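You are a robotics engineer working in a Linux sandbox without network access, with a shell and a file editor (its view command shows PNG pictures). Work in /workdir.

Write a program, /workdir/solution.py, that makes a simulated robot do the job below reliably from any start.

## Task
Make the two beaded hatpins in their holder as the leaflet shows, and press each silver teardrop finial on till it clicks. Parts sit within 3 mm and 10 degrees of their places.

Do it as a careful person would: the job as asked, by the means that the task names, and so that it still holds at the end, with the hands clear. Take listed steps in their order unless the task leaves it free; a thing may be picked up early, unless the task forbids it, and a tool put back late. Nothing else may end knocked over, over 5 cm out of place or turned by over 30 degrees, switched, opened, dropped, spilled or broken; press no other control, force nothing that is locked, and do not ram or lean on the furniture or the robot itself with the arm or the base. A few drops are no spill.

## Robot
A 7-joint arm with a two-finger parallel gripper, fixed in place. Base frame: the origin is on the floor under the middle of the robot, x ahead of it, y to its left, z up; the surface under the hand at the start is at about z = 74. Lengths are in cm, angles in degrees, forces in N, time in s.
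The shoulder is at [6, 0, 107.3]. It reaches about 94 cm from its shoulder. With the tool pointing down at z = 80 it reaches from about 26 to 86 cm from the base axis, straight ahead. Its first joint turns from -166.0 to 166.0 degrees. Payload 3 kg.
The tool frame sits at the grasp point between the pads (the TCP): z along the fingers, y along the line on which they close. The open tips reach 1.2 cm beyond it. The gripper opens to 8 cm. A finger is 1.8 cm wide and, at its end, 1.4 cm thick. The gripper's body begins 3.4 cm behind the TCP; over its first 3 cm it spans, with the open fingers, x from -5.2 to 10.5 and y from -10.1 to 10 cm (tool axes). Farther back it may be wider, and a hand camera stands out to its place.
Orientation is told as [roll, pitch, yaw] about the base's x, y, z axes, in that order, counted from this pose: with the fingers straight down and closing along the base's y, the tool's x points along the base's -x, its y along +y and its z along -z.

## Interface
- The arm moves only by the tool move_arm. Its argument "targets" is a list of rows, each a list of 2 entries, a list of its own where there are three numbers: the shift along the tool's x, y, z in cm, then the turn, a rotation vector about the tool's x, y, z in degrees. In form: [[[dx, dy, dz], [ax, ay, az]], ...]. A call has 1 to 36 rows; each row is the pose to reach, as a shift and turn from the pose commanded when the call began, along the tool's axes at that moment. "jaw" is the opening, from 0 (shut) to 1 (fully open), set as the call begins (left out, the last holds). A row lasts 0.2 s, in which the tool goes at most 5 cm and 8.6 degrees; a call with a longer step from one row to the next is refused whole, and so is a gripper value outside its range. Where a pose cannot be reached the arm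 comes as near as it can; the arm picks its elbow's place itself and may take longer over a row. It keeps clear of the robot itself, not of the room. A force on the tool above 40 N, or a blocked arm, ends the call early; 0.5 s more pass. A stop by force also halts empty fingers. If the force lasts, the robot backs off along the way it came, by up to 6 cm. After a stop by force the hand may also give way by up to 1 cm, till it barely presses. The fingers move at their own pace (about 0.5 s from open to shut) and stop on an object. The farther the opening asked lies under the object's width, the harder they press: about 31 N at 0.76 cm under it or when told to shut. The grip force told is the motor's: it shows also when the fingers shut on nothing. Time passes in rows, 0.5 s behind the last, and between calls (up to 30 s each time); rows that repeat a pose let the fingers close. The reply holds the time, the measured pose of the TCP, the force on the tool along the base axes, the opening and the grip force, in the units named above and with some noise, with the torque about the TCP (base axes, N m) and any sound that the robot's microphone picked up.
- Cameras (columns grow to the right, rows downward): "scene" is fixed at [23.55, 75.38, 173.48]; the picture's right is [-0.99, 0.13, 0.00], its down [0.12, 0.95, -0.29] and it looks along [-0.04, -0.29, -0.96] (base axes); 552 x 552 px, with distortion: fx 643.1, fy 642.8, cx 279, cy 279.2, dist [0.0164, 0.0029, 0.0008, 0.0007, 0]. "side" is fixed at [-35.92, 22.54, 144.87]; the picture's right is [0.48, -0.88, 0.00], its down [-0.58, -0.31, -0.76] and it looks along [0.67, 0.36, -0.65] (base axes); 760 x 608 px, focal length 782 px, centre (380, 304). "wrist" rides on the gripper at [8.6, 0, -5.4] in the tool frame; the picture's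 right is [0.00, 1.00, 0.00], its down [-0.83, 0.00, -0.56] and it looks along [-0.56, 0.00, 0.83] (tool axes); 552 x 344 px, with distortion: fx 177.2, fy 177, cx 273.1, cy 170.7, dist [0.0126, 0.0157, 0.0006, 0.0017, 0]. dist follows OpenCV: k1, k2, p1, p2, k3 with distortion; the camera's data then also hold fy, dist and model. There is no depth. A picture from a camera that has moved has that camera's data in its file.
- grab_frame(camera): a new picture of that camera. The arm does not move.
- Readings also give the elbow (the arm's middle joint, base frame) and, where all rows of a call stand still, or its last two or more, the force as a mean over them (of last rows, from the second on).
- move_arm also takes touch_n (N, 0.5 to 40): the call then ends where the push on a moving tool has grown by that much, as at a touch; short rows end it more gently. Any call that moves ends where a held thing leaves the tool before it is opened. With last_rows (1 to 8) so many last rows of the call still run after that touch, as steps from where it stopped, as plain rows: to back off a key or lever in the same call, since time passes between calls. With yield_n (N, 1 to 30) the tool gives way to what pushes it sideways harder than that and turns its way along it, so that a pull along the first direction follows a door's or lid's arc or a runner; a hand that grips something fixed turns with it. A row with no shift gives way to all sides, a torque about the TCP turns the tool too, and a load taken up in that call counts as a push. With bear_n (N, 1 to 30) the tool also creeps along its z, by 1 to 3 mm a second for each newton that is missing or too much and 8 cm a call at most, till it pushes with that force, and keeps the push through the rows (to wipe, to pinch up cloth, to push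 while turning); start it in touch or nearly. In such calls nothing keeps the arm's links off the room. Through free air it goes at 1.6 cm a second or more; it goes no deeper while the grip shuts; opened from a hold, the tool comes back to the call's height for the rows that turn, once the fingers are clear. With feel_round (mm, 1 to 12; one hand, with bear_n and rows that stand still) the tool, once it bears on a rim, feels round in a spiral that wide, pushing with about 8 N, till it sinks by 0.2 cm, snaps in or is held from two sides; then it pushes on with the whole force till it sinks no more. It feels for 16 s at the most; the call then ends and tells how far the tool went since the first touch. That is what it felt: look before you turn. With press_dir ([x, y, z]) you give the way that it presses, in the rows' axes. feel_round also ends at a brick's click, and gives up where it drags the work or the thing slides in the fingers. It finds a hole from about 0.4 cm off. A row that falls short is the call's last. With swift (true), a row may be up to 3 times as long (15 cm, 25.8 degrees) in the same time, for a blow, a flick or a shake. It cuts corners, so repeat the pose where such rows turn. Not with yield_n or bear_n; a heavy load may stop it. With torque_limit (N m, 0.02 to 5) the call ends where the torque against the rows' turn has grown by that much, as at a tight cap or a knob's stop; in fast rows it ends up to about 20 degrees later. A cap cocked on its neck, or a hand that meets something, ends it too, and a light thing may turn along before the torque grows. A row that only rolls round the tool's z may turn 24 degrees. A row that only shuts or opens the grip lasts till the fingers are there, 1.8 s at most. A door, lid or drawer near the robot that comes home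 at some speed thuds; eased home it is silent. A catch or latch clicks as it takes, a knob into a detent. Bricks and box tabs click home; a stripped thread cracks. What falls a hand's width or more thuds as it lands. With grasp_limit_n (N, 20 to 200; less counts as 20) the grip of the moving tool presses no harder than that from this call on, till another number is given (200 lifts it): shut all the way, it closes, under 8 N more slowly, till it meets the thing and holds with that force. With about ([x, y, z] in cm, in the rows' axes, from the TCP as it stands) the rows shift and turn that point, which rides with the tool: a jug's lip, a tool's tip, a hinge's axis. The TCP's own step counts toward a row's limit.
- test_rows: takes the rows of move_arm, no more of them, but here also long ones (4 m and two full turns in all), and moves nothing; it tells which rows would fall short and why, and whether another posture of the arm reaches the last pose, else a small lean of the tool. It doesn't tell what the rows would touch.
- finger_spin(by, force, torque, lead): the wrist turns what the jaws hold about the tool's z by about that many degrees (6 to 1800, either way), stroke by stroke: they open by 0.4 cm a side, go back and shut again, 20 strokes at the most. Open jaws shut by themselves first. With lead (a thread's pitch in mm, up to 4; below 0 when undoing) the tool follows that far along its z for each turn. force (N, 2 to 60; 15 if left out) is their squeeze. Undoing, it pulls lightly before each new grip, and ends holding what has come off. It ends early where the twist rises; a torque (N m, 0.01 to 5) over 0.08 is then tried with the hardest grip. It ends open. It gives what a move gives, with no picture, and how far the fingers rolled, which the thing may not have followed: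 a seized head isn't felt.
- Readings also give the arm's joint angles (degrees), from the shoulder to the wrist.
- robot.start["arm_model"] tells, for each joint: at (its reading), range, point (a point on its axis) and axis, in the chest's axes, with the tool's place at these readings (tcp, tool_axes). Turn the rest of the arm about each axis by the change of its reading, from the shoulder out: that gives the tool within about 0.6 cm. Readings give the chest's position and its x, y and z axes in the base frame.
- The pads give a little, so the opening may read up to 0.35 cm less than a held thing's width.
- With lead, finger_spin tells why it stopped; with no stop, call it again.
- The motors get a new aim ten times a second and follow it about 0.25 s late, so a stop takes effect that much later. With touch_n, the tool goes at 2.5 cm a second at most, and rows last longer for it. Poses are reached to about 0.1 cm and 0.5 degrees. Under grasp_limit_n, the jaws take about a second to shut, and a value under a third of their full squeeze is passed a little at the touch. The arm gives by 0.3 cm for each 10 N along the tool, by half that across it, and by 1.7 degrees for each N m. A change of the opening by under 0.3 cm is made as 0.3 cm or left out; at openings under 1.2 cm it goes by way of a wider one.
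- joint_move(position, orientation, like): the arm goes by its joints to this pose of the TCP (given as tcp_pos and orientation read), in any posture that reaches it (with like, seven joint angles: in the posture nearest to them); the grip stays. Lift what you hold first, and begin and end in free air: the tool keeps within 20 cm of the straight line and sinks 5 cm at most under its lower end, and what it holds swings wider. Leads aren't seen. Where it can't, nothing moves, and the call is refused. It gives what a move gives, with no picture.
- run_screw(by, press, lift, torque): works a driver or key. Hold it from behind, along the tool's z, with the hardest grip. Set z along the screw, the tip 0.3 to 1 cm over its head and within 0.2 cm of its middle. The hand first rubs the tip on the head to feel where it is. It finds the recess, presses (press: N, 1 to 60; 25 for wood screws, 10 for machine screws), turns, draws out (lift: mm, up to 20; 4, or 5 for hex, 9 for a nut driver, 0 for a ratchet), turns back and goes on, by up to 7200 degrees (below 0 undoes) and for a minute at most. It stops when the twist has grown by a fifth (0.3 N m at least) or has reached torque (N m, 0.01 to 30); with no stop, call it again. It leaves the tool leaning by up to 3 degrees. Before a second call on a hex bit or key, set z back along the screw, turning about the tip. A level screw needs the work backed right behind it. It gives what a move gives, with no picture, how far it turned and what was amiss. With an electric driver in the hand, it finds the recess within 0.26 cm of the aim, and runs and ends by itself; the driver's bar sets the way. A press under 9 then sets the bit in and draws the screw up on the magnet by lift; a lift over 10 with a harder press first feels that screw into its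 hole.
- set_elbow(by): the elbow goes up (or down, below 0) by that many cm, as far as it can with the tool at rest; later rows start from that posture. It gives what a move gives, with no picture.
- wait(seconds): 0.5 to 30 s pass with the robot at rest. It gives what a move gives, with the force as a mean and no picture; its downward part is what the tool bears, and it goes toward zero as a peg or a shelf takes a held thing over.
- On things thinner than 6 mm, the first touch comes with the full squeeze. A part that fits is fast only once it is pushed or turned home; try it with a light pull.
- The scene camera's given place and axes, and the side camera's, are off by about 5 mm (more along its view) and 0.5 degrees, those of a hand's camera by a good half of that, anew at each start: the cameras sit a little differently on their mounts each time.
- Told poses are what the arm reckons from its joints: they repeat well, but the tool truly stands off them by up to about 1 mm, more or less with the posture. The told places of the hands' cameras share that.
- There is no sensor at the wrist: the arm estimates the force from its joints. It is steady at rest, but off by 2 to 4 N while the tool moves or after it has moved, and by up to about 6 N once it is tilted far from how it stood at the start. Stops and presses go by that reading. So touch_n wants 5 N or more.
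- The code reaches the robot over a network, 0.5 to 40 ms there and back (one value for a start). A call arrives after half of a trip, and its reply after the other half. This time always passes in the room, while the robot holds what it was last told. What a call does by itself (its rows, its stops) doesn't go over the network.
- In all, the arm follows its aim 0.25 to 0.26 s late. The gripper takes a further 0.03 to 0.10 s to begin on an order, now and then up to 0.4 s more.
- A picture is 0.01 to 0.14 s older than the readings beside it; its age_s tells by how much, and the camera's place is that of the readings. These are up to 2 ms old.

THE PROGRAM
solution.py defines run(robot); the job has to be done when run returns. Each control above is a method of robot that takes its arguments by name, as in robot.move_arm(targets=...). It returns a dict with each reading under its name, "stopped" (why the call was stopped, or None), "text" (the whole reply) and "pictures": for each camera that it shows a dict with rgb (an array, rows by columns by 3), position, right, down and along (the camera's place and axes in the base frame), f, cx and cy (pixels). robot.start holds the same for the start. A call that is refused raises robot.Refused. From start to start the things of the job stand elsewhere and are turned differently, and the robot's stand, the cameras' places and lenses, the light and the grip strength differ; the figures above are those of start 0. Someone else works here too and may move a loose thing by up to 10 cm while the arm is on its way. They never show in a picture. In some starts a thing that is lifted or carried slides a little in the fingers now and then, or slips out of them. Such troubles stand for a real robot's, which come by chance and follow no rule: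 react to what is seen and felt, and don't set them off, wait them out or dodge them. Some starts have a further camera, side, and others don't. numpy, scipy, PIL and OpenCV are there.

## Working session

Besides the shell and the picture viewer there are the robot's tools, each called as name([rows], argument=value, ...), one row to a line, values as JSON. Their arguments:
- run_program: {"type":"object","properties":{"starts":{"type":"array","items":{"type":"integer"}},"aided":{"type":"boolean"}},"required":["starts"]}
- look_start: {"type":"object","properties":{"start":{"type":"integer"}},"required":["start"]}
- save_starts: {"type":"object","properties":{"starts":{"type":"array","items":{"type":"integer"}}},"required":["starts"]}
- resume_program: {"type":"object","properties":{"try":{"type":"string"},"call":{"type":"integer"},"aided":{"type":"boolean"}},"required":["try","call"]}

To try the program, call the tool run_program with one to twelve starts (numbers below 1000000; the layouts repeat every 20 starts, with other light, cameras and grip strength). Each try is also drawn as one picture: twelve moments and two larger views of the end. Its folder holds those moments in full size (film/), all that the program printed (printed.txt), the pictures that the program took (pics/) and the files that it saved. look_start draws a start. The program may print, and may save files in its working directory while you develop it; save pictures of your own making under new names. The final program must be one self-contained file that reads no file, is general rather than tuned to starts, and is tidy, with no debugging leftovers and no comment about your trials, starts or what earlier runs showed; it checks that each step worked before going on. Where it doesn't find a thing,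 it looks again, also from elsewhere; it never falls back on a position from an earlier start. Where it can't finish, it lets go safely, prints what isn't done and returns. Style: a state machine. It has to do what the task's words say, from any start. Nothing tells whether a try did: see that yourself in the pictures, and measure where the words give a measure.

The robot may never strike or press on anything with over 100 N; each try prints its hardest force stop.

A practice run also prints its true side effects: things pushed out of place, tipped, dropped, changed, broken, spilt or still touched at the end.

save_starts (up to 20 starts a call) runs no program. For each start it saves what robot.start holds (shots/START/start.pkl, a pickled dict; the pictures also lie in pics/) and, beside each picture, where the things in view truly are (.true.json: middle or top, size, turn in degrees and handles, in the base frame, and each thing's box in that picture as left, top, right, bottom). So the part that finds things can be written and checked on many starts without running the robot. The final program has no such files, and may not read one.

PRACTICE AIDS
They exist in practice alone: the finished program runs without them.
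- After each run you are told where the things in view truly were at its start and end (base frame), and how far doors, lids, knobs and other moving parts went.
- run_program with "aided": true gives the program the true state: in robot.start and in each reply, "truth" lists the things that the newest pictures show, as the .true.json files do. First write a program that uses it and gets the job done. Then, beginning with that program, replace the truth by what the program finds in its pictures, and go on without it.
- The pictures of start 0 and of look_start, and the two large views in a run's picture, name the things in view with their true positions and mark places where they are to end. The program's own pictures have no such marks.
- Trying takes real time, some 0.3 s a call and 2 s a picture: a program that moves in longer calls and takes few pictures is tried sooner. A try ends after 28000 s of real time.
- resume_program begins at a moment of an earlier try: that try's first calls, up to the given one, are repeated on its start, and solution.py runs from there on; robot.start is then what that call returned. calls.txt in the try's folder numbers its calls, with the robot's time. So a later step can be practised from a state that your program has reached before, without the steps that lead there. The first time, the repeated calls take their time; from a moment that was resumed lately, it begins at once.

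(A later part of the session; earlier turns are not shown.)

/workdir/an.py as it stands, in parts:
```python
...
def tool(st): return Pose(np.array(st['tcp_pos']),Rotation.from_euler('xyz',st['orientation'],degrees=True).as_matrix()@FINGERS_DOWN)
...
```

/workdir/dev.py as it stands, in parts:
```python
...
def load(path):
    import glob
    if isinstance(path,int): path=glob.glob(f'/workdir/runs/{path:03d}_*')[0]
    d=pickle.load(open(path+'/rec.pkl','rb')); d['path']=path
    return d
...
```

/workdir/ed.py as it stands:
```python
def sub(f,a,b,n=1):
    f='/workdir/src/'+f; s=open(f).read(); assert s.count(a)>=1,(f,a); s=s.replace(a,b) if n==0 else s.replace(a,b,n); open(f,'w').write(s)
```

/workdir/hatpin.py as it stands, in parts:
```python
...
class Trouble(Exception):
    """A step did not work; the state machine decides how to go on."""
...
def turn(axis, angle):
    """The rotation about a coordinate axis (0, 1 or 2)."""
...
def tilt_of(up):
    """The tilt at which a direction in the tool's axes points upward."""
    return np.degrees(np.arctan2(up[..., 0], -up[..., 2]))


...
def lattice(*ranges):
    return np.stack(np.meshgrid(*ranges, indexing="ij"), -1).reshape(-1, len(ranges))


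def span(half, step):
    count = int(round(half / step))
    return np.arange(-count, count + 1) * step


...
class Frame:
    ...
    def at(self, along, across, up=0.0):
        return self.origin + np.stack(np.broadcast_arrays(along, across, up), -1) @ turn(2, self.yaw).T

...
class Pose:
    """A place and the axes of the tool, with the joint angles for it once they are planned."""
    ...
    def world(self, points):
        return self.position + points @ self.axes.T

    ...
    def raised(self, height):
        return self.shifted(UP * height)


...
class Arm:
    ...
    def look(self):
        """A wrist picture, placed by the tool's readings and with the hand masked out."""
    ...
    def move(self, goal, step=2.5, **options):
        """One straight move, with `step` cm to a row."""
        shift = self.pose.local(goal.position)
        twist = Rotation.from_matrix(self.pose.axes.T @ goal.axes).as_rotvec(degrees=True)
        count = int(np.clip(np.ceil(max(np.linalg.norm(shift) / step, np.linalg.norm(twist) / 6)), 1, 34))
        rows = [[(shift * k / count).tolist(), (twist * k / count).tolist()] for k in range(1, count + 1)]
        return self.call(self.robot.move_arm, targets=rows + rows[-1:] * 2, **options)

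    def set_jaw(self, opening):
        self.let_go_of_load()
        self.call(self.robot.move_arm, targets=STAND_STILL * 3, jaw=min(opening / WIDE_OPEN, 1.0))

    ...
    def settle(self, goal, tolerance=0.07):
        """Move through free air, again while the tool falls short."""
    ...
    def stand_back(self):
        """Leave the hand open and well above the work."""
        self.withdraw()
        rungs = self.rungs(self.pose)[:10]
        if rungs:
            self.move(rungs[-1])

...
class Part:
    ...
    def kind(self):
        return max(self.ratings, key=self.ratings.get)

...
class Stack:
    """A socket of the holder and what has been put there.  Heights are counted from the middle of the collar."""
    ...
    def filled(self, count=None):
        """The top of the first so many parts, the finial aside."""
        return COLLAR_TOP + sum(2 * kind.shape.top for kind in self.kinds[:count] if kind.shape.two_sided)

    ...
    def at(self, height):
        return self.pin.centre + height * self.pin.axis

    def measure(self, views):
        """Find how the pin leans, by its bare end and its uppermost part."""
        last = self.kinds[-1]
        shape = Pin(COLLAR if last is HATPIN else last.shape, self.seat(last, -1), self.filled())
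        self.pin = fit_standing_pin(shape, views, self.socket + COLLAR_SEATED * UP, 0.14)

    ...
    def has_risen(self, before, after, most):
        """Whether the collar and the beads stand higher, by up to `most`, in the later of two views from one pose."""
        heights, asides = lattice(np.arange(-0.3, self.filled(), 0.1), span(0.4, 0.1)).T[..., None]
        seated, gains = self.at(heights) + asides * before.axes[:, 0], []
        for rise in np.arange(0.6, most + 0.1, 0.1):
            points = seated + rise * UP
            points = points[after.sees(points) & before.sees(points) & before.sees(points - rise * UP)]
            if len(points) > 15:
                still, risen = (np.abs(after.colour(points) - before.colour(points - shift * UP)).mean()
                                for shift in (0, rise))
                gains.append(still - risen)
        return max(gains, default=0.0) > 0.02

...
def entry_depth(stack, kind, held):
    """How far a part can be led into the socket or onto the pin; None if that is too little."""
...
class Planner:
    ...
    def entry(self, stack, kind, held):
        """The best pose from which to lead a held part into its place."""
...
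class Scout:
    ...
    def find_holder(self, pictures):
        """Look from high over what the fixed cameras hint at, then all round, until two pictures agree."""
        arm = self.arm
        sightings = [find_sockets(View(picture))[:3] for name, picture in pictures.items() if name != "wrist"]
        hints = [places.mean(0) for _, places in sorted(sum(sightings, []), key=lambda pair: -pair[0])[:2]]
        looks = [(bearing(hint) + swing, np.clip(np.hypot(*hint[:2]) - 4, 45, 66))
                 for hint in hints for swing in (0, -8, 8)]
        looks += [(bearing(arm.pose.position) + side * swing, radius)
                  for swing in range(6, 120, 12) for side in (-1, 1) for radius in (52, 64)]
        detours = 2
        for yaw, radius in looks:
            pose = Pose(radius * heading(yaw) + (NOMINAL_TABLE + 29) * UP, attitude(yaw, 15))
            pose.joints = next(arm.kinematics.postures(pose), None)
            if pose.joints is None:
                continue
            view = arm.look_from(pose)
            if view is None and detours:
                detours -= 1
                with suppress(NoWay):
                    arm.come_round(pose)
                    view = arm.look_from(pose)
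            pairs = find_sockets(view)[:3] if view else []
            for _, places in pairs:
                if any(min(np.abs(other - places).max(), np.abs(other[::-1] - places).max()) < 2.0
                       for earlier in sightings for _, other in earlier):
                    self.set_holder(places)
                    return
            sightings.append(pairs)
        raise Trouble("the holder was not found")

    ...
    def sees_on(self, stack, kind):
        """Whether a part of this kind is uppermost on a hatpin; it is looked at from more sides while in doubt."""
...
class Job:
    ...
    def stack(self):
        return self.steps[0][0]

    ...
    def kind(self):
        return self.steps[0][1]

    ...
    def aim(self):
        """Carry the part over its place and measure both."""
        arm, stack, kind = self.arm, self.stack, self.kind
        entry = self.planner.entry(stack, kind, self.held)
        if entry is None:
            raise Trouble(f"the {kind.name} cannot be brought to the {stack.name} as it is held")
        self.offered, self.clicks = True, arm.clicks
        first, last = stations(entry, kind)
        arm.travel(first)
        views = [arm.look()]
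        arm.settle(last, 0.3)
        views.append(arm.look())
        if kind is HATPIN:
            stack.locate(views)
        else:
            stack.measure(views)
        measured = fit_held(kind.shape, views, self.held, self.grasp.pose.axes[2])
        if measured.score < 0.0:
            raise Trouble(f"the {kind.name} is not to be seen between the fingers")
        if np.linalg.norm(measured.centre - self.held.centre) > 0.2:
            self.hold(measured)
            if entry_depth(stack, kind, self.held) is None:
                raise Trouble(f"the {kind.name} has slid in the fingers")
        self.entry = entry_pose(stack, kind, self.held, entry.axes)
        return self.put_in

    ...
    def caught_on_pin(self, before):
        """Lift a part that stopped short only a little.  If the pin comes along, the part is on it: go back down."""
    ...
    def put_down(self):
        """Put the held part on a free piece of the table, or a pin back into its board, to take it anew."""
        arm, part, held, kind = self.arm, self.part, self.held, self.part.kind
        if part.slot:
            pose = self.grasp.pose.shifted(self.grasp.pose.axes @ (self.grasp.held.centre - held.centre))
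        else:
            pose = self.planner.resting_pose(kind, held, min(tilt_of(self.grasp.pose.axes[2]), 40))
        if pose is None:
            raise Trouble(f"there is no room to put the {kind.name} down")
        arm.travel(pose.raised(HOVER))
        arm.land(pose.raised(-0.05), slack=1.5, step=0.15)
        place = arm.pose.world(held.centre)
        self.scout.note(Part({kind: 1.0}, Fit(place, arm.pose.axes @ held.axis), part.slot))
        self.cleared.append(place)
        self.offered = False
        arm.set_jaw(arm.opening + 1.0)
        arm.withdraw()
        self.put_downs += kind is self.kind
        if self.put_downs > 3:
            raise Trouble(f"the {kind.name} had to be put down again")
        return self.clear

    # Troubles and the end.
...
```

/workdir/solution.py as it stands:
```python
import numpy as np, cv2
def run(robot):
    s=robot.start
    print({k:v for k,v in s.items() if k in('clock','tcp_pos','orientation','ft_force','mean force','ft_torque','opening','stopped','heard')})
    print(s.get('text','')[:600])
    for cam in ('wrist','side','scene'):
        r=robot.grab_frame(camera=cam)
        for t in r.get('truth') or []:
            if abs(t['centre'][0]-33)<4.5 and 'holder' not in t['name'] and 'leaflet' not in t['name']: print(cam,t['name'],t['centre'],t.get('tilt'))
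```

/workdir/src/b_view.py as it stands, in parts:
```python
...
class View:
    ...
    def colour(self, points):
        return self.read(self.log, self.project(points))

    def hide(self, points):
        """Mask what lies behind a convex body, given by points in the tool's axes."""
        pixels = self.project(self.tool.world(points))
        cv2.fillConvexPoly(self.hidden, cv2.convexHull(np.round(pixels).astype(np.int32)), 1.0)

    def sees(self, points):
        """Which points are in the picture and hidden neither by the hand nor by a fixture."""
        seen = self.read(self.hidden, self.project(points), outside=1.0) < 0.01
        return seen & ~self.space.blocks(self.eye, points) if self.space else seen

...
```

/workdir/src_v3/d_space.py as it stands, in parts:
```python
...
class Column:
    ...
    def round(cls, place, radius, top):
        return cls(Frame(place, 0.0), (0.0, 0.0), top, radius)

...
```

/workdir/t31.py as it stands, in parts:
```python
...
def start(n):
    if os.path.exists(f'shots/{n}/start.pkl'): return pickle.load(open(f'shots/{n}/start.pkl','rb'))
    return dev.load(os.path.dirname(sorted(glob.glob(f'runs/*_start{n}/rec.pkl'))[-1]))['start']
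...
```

```bash
cd /workdir && cat >> devrun.py <<'E'
def jammer(j,r):
    """Practice only: the first offer of each part stops short, often tilted, to exercise caught_on_pin."""
    rng=np.random.default_rng(int(abs(np.sum(r.start['tcp_pos'])*1000+r.start['pictures']['wrist']['f']*1e4)))
    feel=j.arm.feel; done=set(); log=[]
    def faulty(goal,slack,step=0.12):
        a=j.arm
        if sys._getframe(1).f_code.co_name!='put_in' or j.kind is H.HATPIN or len(j.steps) in done: return feel(goal,slack,step)
        done.add(len(j.steps)); depth=H.entry_depth(j.stack,j.kind,j.held)
        feel(j.entry.raised(-min(depth,1.25)),.3)
        ang=rng.choice([0,14,18,22,-14,-18,-22]); p=a.pose; c=j.held.centre; axes=p.axes@H.turn(1,ang)
        tilted=H.Pose(p.world(c)-axes@c,axes)
        if ang: a.move(tilted)
        fr=sys._getframe(1); j._tilted=(ang,p,a.pose)
        return False
    j.arm.feel=faulty
    caught=j.caught_on_pin
    def tilted_caught(before):
        # keep the jam: take the 'before' picture's place with the tilted hand, as a real tilted part would
        a=j.arm; ang,p,t=getattr(j,'_tilted',(0,None,None)); j._tilted=(0,None,None)
        if not ang: out=caught(before)
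        else:
            stopped=a.pose; rise=before.tool.position[2]-p.position[2]
            a.settle(stopped.raised(rise),.04); after=a.look()
            for v in before,after: v.hide(a.load)
            out=j.stack.has_risen(before,after,rise)
            if out: feel(stopped,.3)
        z=[t['centre'][2] for t in r.truth or [] if t['name']=='hatpin' and np.hypot(*(np.array(t['centre'])-j.stack.socket)[:2])<2]
        print('(jam',j.kind.name,'tilt',round(H.tilt_of(j.entry.axes[2])),'by',ang,'caught',out,'pin z',z,'gain',getattr(j.stack,'gain',None),')')
        return out
    j.caught_on_pin=tilted_caught
    src=H.Stack.has_risen
    def risen(s,before,after,most):
        g=[]; heights,asides=H.lattice(np.arange(-0.3,s.filled(),0.1),H.span(0.4,0.1)).T[...,None]; seated=s.at(heights)+asides*before.axes[:,0]
        for rise in np.arange(0.6,most+.1,.1):
            P=seated+rise*H.UP; P=P[after.sees(P)&before.sees(P)&before.sees(P-rise*H.UP)]
            if len(P)>15: g.append([round(float(x),2) for x in [np.abs(after.colour(P)-before.colour(P-sh*H.UP)).mean() for sh in (0,rise)]+[rise,len(P)]])
        s.gain=max(g,key=lambda x:x[0]-x[1],default=None)
        return src(s,before,after,most)
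    H.Stack.has_risen=risen
E
cat > solution_jam.py <<'E'
import sys
sys.path.insert(0,'/workdir')
import devrun
def run(robot): devrun.run(robot,devrun.jammer)
E
cp solution_jam.py solution.py
```

```text
(no output)
```

run_program(starts=[301,130,131,104], aided=true)

```text
start 301: the program ran to its end; ended at 1361 s after 883 calls; force stops 0; side effects: none; picture: runs/043_start301/film.png
truly, at the start (base frame, cm): hatpin middle [47.3, 57.5, 80.8], turned 99.0 degrees; fluted bead middle [28.6, 41.5, 74.4], turned -2.0 degrees; faceted bead middle [3.2, 70.8, 75.0], turned 65.0 degrees; glass pearl middle [23.8, 37.0, 74.7], turned -114.0 degrees; barrel bead middle [24.8, 62.1, 74.8], turned -67.0 degrees; hatpin middle [52.9, 58.5, 80.8], turned 99.0 degrees; barrel bead middle [36.0, 35.8, 74.8], turned 141.0 degrees; fluted bead middle [15.8, 37.3, 74.4], turned -177.0 degrees; faceted bead middle [41.7, 41.0, 75.0], turned -37.0 degrees; glass pearl middle [30.7, 61.8, 74.7], turned -136.0 degrees; teardrop finial middle [52.6, 48.0, 75.4], turned -173.0 degrees; teardrop finial middle [41.0, 59.5, 74.6], turned 14.0 degrees
truly, at the end (base frame, cm): hatpin middle [25.9, 53.5, 81.4], turned 128.0 degrees; fluted bead middle [25.8, 53.4, 80.9], turned 20.0 degrees; faceted bead middle [25.8, 53.5, 82.4], turned 141.0 degrees; glass pearl middle [33.0, 53.5, 85.7], turned -79.0 degrees; barrel bead middle [25.8, 53.5, 85.6], turned -45.0 degrees; hatpin middle [33.1, 53.5, 81.4], turned 81.0 degrees; barrel bead middle [33.1, 53.4, 81.3], turned -177.0 degrees; fluted bead middle [33.1, 53.4, 82.5], turned -150.0 degrees; faceted bead middle [33.0, 53.5, 84.0], turned 25.0 degrees; glass pearl middle [25.9, 53.5,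 84.1], turned -79.0 degrees; teardrop finial middle [33.1, 53.5, 87.4], turned -71.0 degrees; teardrop finial middle [25.9, 53.5, 87.4], turned 144.0 degrees; hatpin holder middle [29.5, 53.5, 76.8], turned 0.0 degrees; hatpin leaflet middle [29.6, 75.9, 87.3], turned 0.0 degrees; pin board middle [50.7, 54.7, 75.8], turned 9.0 degrees; bead board middle [9.5, 52.0, 74.6], turned 0.0 degrees
(jam gold fluted bead tilt 0 by -22 caught True pin z [81.4] gain [0.72, 0.51, 1.8, 63.0] )
(jam teal barrel bead tilt 5 by 14 caught True pin z [81.4] gain [0.25, 0.19, 1.2, 63.0] )
(jam red faceted bead tilt -20 by -14 caught False pin z [81.4] gain [0.16, 0.32, 0.6, 144.0] )
(jam gold fluted bead tilt 5 by 22 caught False pin z [81.4] gain [0.23, 0.21, 2.2, 207.0] )
(jam glass pearl tilt 5 by -22 caught False pin z [81.4] gain [0.36, 0.4, 0.6, 324.0] )
(jam purple faceted bead tilt 5 by 22 caught False pin z [81.4] gain [0.32, 0.4, 0.6, 288.0] )
(jam purple faceted bead tilt 5 by 0 caught False pin z [81.4] gain [0.09, 0.25, 0.6, 288.0] )
(jam purple faceted bead tilt 5 by 0 caught False pin z [81.4] gain [0.15, 0.26, 0.6, 288.0] )
Trouble: the purple faceted bead does not go into its place.
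(jam purple faceted bead tilt 5 by 0 caught False pin z [81.4] gain [0.09, 0.24, 0.6, 288.0] )
(jam black barrel bead tilt 10 by -18 caught True pin z [81.4] gain [0.3, 0.23, 0.6, 450.0] )
(jam glass pearl tilt 5 by 0 caught False pin z [81.4] gain [0.14, 0.28, 0.6, 468.0] )
Trouble: the fingers met something beside the silver finial.
(jam silver finial tilt -82 by 0 caught False pin z [81.4] gain [0.1, 0.57, 0.6, 594.0] )
Trouble: the part slipped out of the fingers.
Trouble: the silver finial is not in its place on the right hatpin.
(jam silver finial tilt -80 by -14 caught True pin z [82.8] gain [0.56, 0.25, 1.4, 577.0] )
Both hatpins are made, and both finials have clicked.
cpu 83 pics 206

start 130: the program ran to its end; ended at 1194 s after 803 calls; force stops 0; side effects: none; picture: runs/043_start130/film.png
truly, at the start (base frame, cm): hatpin middle [37.9, 60.6, 80.8], turned 93.0 degrees; fluted bead middle [22.1, 44.0, 74.4], turned 167.0 degrees; faceted bead middle [23.0, 51.0, 75.0], turned 169.0 degrees; glass pearl middle [9.5, 70.6, 74.8], turned -25.0 degrees; barrel bead middle [11.0, 59.7, 75.6], turned -145.0 degrees; hatpin middle [43.5, 60.8, 80.8], turned 93.0 degrees; barrel bead middle [-2.2, 79.8, 74.8], turned 62.0 degrees; fluted bead middle [1.6, 72.9, 74.4], turned -52.0 degrees; faceted bead middle [29.9, 55.4, 75.0], turned 34.0 degrees; glass pearl middle [29.7, 46.7, 74.7], turned -26.0 degrees; teardrop finial middle [37.4, 71.1, 74.6], turned 13.0 degrees; teardrop finial middle [31.2, 50.9, 74.6], turned 0.0 degrees; pin board middle [41.0, 57.3, 75.8], turned 3.0 degrees; hatpin holder middle [24.5, 63.5, 76.8], turned 0.0 degrees
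truly, at the end (base frame, cm): hatpin middle [20.9, 63.5, 81.4], turned 121.0 degrees; fluted bead middle [28.1, 63.4, 82.5], turned -163.0 degrees; faceted bead middle [21.0, 63.5, 82.4], turned -167.0 degrees; glass pearl middle [28.1, 63.5, 85.7], turned 130.0 degrees; barrel bead middle [20.9, 63.5, 85.6], turned 158.0 degrees; hatpin middle [28.1, 63.5, 81.4], turned 99.0 degrees; barrel bead middle [28.1, 63.4, 81.3], turned -83.0 degrees; fluted bead middle [20.9, 63.5, 80.9], turned -43.0 degrees; faceted bead middle [28.0, 63.5, 84.0], turned 51.0 degrees; glass pearl middle [20.9, 63.5, 84.1], turned 35.0 degrees; teardrop finial middle [28.1, 63.5, 87.4], turned -31.0 degrees; teardrop finial middle [20.9, 63.5, 87.4], turned -63.0 degrees; hatpin holder middle [24.5, 63.5, 76.8], turned 0.0 degrees; hatpin leaflet middle [24.5, 86.1, 87.3], turned 0.0 degrees; pin board middle [41.0, 57.3, 75.8], turned 3.0 degrees; bead board middle [4.1, 60.8, 74.6], turned -1.0 degrees
(jam gold fluted bead tilt 0 by -18 caught True pin z [81.4] gain [0.87, 0.64, 1.9, 63.0] )
(jam teal barrel bead tilt 25 by 18 caught True pin z [81.4] gain [0.4, 0.29, 1.7, 63.0] )
(jam red faceted bead tilt 5 by 22 caught False pin z [81.4] gain [0.23, 0.31, 1.4, 144.0] )
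(jam gold fluted bead tilt 0 by -18 caught False pin z [81.4] gain [0.16, 0.26, 0.6, 207.0] )
(jam glass pearl tilt 5 by -18 caught False pin z [81.4] gain [0.38, 0.45, 0.6, 324.0] )
(jam purple faceted bead tilt -5 by -14 caught False pin z [81.4] gain [0.11, 0.27, 0.6, 288.0] )
(jam black barrel bead tilt 6 by 22 caught False pin z [81.4] gain [0.59, 0.7, 0.6, 450.0] )
(jam black barrel bead tilt 6 by 0 caught False pin z [81.4] gain [0.16, 0.26, 0.6, 450.0] )
(jam black barrel bead tilt 6 by 0 caught False pin z [81.4] gain [0.08, 0.32, 0.6, 450.0] )
Trouble: the black barrel bead does not go into its place.
(jam glass pearl tilt -58 by -14 caught False pin z [81.4] gain [0.15, 0.37, 0.6, 468.0] )
(jam silver finial tilt -84 by 0 caught False pin z [81.4] gain [0.11, 0.49, 0.6, 594.0] )
(jam silver finial tilt -81 by -22 caught True pin z [82.8] gain [0.59, 0.33, 1.4, 533.0] )
Both hatpins are made, and both finials have clicked.
cpu 57 pics 187

start 131: the program ran to its end; ended at 1151 s after 767 calls; force stops 0; side effects: none; picture: runs/043_start131/film.png
truly, at the start (base frame, cm): hatpin middle [42.8, 69.7, 80.8], turned 92.0 degrees; fluted bead middle [17.5, 64.0, 74.7], turned -98.0 degrees; faceted bead middle [7.2, 49.4, 75.0], turned 179.0 degrees; glass pearl middle [27.6, 60.6, 74.7], turned 20.0 degrees; barrel bead middle [13.2, 50.7, 74.8], turned 6.0 degrees; hatpin middle [48.4, 69.9, 80.8], turned 92.0 degrees; barrel bead middle [35.4, 49.8, 74.8], turned 20.0 degrees; fluted bead middle [25.9, 49.4, 74.4], turned 9.0 degrees; faceted bead middle [35.1, 57.4, 75.0], turned 106.0 degrees; glass pearl middle [26.6, 76.0, 74.7], turned 82.0 degrees; teardrop finial middle [56.4, 62.1, 74.6], turned 164.0 degrees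; teardrop finial middle [40.8, 57.1, 74.5], turned -110.0 degrees; casket lid middle [-19.5, 59.0, 75.3], turned 0.0 degrees; acorn nut middle [-7.3, 57.1, 75.7], turned 90.0 degrees; acorn nut middle [-3.7, 54.0, 75.7], turned 90.0 degrees; acorn nut middle [-7.3, 63.3, 75.7], turned 90.0 degrees
truly, at the end (base frame, cm): hatpin middle [25.9, 68.5, 81.4], turned 139.0 degrees; fluted bead middle [33.1, 68.4, 82.5], turned 4.0 degrees; faceted bead middle [25.9, 68.5, 82.4], turned -165.0 degrees; glass pearl middle [33.1, 68.4, 85.7], turned 22.0 degrees; barrel bead middle [25.9, 68.5, 85.6], turned 19.0 degrees; hatpin middle [33.0, 68.5, 81.4], turned 171.0 degrees; barrel bead middle [33.1, 68.5, 81.3], turned 56.0 degrees; fluted bead middle [25.9, 68.5, 80.9], turned 51.0 degrees; faceted bead middle [33.1, 68.4, 84.0], turned 151.0 degrees; glass pearl middle [25.8, 68.5, 84.1], turned 103.0 degrees; teardrop finial middle [25.9, 68.5, 87.4], turned -103.0 degrees; teardrop finial middle [33.0, 68.5, 87.4], turned 97.0 degrees; hatpin holder middle [29.5, 68.5, 76.8], turned 0.0 degrees; hatpin leaflet middle [31.0, 89.3, 87.3], turned 3.0 degrees; pin board middle [45.8, 66.5, 75.8], turned 3.0 degrees; bead board middle [9.6, 67.7, 74.6], turned -3.0 degrees
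(jam gold fluted bead tilt 2 by -18 caught True pin z [81.4] gain [0.84, 0.6, 2.1, 63.0] )
(jam teal barrel bead tilt 4 by 14 caught True pin z [81.4] gain [0.49, 0.2, 1.7, 63.0] )
(jam red faceted bead tilt 5 by 18 caught False pin z [81.4] gain [0.39, 0.42, 1.5, 144.0] )
(jam gold fluted bead tilt -59 by 18 caught False pin z [81.4] gain [0.16, 0.47, 0.6, 207.0] )
(jam glass pearl tilt 5 by 18 caught False pin z [81.4] gain [0.28, 0.32, 0.6, 324.0] )
(jam purple faceted bead tilt 5 by -14 caught False pin z [81.4] gain [0.16, 0.16, 0.6, 288.0] )
(jam black barrel bead tilt 7 by 14 caught False pin z [81.4] gain [0.62, 0.71, 0.6, 450.0] )
(jam glass pearl tilt -5 by -22 caught False pin z [81.4] gain [0.3, 0.3, 0.6, 468.0] )
(jam silver finial tilt -75 by 22 caught False pin z [81.4] gain [0.34, 0.64, 0.6, 594.0] )
(jam silver finial tilt -95 by 0 caught False pin z [81.4] gain [0.09, 0.56, 0.6, 594.0] )
(jam silver finial tilt -95 by 0 caught False pin z [81.4] gain [0.06, 0.55, 0.6, 594.0] )
Trouble: the silver finial does not go into its place.
(jam silver finial tilt 92 by 14 caught True pin z [82.9] gain [0.61, 0.39, 1.5, 429.0] )
Both hatpins are made, and both finials have clicked.
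cpu 57 pics 176

start 104: the program ran to its end; ended at 1154 s after 774 calls; force stops 0; side effects: none; picture: runs/043_start104/film.png
truly, at the start (base frame, cm): hatpin middle [73.8, 23.8, 80.8], turned 47.0 degrees; fluted bead middle [53.2, 40.6, 74.4], turned 87.0 degrees; faceted bead middle [59.6, 40.1, 75.0], turned 40.0 degrees; glass pearl middle [48.4, 30.0, 74.7], turned 7.0 degrees; barrel bead middle [48.9, 21.4, 74.8], turned 42.0 degrees; hatpin middle [77.9, 19.9, 80.8], turned 47.0 degrees; barrel bead middle [36.4, 41.8, 75.6], turned -107.0 degrees; fluted bead middle [41.2, 41.9, 75.2], turned 25.0 degrees; faceted bead middle [50.4, 53.1, 75.0], turned -23.0 degrees; glass pearl middle [57.7, 43.7, 74.7], turned 62.0 degrees; teardrop finial middle [49.7, 44.7, 75.4], turned -143.0 degrees; teardrop finial middle [58.5, 17.8, 74.6], turned -166.0 degrees; hatpin holder middle [58.7, 31.1, 76.8], turned -45.0 degrees; bead board middle [41.7, 44.6, 74.6], turned -50.0 degrees; pin board middle [73.6, 19.3, 75.8], turned -43.0 degrees; spare green bead middle [38.1, 48.1, 75.8], turned 40.0 degrees
truly, at the end (base frame, cm): hatpin middle [56.1, 33.6, 81.4], turned 89.0 degrees; fluted bead middle [56.2, 33.6, 80.9], turned -17.0 degrees; faceted bead middle [56.2, 33.6, 82.4], turned 58.0 degrees; glass pearl middle [56.2, 33.6, 84.1], turned 67.0 degrees; barrel bead middle [56.1, 33.6, 85.6], turned 63.0 degrees; hatpin middle [61.2, 28.5, 81.4], turned 145.0 degrees; barrel bead middle [61.3, 28.5, 81.3], turned -165.0 degrees; fluted bead middle [61.2, 28.5, 82.5], turned 38.0 degrees; faceted bead middle [61.2, 28.5, 84.0], turned -15.0 degrees; glass pearl middle [61.2, 28.5, 85.7], turned 73.0 degrees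; teardrop finial middle [61.2, 28.5, 87.4], turned -116.0 degrees; teardrop finial middle [56.1, 33.6, 87.4], turned -148.0 degrees; hatpin holder middle [58.7, 31.1, 76.8], turned -45.0 degrees; hatpin leaflet middle [74.7, 46.8, 87.3], turned -45.0 degrees; pin board middle [73.5, 19.4, 75.8], turned -43.0 degrees; bead board middle [41.7, 44.6, 74.6], turned -50.0 degrees
(jam gold fluted bead tilt 5 by -14 caught True pin z [81.4] gain [0.77, 0.55, 2.3, 63.0] )
(jam teal barrel bead tilt 5 by 14 caught False pin z [81.4] gain [0.21, 0.2, 1.2, 63.0] )
(jam red faceted bead tilt 15 by -14 caught False pin z [81.4] gain [0.24, 0.34, 0.6, 144.0] )
(jam gold fluted bead tilt 0 by -22 caught False pin z [81.4] gain [0.15, 0.24, 0.6, 207.0] )
(jam glass pearl tilt 0 by 0 caught False pin z [81.4] gain [0.13, 0.28, 0.6, 324.0] )
(jam purple faceted bead tilt -5 by -14 caught False pin z [81.4] gain [0.14, 0.25, 0.6, 288.0] )
(jam black barrel bead tilt 5 by -14 caught True pin z [81.4] gain [0.24, 0.21, 0.6, 450.0] )
(jam glass pearl tilt 5 by -22 caught False pin z [81.4] gain [0.28, 0.31, 0.6, 468.0] )
(jam silver finial tilt -82 by 14 caught False pin z [81.4] gain [0.27, 0.48, 0.6, 594.0] )
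(jam silver finial tilt -84 by 0 caught False pin z [81.4] gain [0.06, 0.45, 0.6, 594.0] )
(jam silver finial tilt -84 by 0 caught False pin z [81.4] gain [0.09, 0.45, 0.6, 594.0] )
Trouble: the silver finial does not go into its place.
(jam silver finial tilt -81 by 14 caught True pin z [82.7] gain [0.47, 0.22, 1.2, 592.0] )
Both hatpins are made, and both finials have clicked.
cpu 60 pics 178
```

```bash
cd /workdir && cat > t37.py <<'E'
import glob,sys,pickle
from hatpin import *
rows=[]
for f in sorted(glob.glob('runs/0[2-9]*/rec.pkl')):
    if int(f[5:8])<int(sys.argv[1]): continue
    d=pickle.load(open(f,'rb'))
    for e in (d['extra'] or {}).get('ev',[]):
        if e['state']=='aim' and 'trouble' not in e and e['kind']!='hatpin':
            rows.append((round(e['pins'][e['stack'][0]=='r']['score'],2),round(tilt_of(e['entry']['axes'][2])),e['kind'],f[5:-8]))
rows.sort(); print(len(rows)); print(*rows[:25],sep='\n'); print([r[:2] for r in rows if r[1]>45])
E
python3 t37.py 22
```

```text
229
(0.0, 90, 'silver finial', '022_start104')
(0.0, 90, 'silver finial', '034_start104')
(0.0, 90, 'silver finial', '034_start124')
(0.0, 92, 'silver finial', '034_start131')
(0.0, 92, 'silver finial', '034_start132')
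(0.0, 92, 'silver finial', '034_start21')
(0.0, 94, 'silver finial', '034_start134')
(0.07, -85, 'silver finial', '034_start136')
(0.07, -80, 'silver finial', '034_start102')
(0.08, -83, 'silver finial', '034_start104')
(0.09, -80, 'silver finial', '034_start124')
(0.09, -80, 'silver finial', '034_start135')
(0.09, -80, 'silver finial', '043_start301')
(0.1, -81, 'silver finial', '043_start130')
(0.1, -80, 'silver finial', '022_start108')
(0.1, -80, 'silver finial', '034_start137')
(0.11, -83, 'silver finial', '022_start104')
(0.11, -80, 'silver finial', '034_start132')
(0.11, 5, 'glass pearl', '034_start102')
(0.12, -83, 'silver finial', '022_start104')
(0.12, -83, 'silver finial', '034_start130')
(0.12, -81, 'silver finial', '043_start104')
(0.12, -80, 'silver finial', '034_start133')
(0.12, 10, 'glass pearl', '034_start134')
(0.13, 5, 'glass pearl', '034_start124')
[(0.0, 90), (0.0, 90), (0.0, 90), (0.0, 92), (0.0, 92), (0.0, 92), (0.0, 94), (0.18, 92)]
```

```bash
cd /workdir && python3 - <<'E'
from ed import sub
sub('h_kit.py','max(gains, default=0.0) > 0.02','max(gains, default=0.0) > 0.05')
sub('y_job.py','''            stack.measure(views)
''','''            stack.measure(views)
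            if stack.pin.score < -0.02:
                raise Trouble(f"the {stack.name} is not to be seen in its socket")
''')
sub('y_job.py','''        arm = self.arm
        with suppress(Trouble):
            if arm.holding:
                self.put_down()
''','''        arm = self.arm
        left = [f"{kind.name} of the {stack.name}" for stack, kind in self.steps]
        with suppress(Trouble):
            if arm.holding:
                self.put_down()
''')
sub('y_job.py','''                arm.set_jaw(arm.opening + 1.0)
            arm.stand_back()
        left = [f"{kind.name} of the {stack.name}" for stack, kind in self.steps]
''','''                arm.set_jaw(arm.opening + 1.0)
            for stack in self.stacks:
                if stack.kinds and not self.scout.sees_on(stack, stack.kinds.pop()):
                    left.append(f"the {stack.name}, which no longer stands as it was made")
        with suppress(Trouble):
            arm.stand_back()
''')
E
./build.sh; python3 -c "import hatpin"; sed -n '/def put_in/,/def verify/p;/def give_up/,$p' hatpin.py; cp solution_dev.py solution.py
```

```text
    def put_in(self):
        """Lead the part into the socket or onto the pin, and let go only if it went in."""
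        arm, kind, entry = self.arm, self.kind, self.entry
        depth = entry_depth(self.stack, kind, self.held)
        above = entry.raised(arm.pose.position[2] - entry.position[2])
        arm.settle(above, 0.2)
        arm.settle(entry.raised(0.9), 0.04)
        before = arm.look()
        beyond = 0.0 if kind.shape.two_sided else 0.25
        went_in = arm.feel(entry.raised(-depth - beyond), slack=depth / 2 + beyond) or self.clicked
        if not went_in and (kind is HATPIN or not self.caught_on_pin(before)):
            arm.settle(above, 0.3)
            self.offers += 1
            if self.offers < 3:
                return self.aim
            raise Trouble(f"the {kind.name} does not go into its place")
        arm.set_jaw(max(kind.width + 0.9, 1.4))
        return self.verify

    def caught_on_pin(self, before):
        """Lift a part that stopped short only a little.  If the pin comes along, the part is on it: go back down."""
        arm, stopped = self.arm, self.arm.pose
        arm.settle(before.tool, 0.04)
        after = arm.look()
        for view in before, after:
            view.hide(arm.load)
        caught = self.stack.has_risen(before, after, before.tool.position[2] - stopped.position[2])
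        if caught:
            arm.feel(stopped, slack=0.3)
        return caught

    def verify(self):
    def give_up(self):
        """Let go of what is held where it rests on something, leave the hand clear and tell what is left."""
        arm = self.arm
        left = [f"{kind.name} of the {stack.name}" for stack, kind in self.steps]
        with suppress(Trouble):
            if arm.holding:
                self.put_down()
        with suppress(Trouble):
            if arm.holding:
                arm.land(arm.pose.raised(self.space.table - arm.pose.position[2]), slack=np.inf)
                arm.set_jaw(arm.opening + 1.0)
            for stack in self.stacks:
                if stack.kinds and not self.scout.sees_on(stack, stack.kinds.pop()):
                    left.append(f"the {stack.name}, which no longer stands as it was made")
        with suppress(Trouble):
            arm.stand_back()
        print("Not done:", ", ".join(left) or ("the last look at the hatpins" if self.stacks else "all of the job"))


def run(robot):
    Job(robot).run()
```

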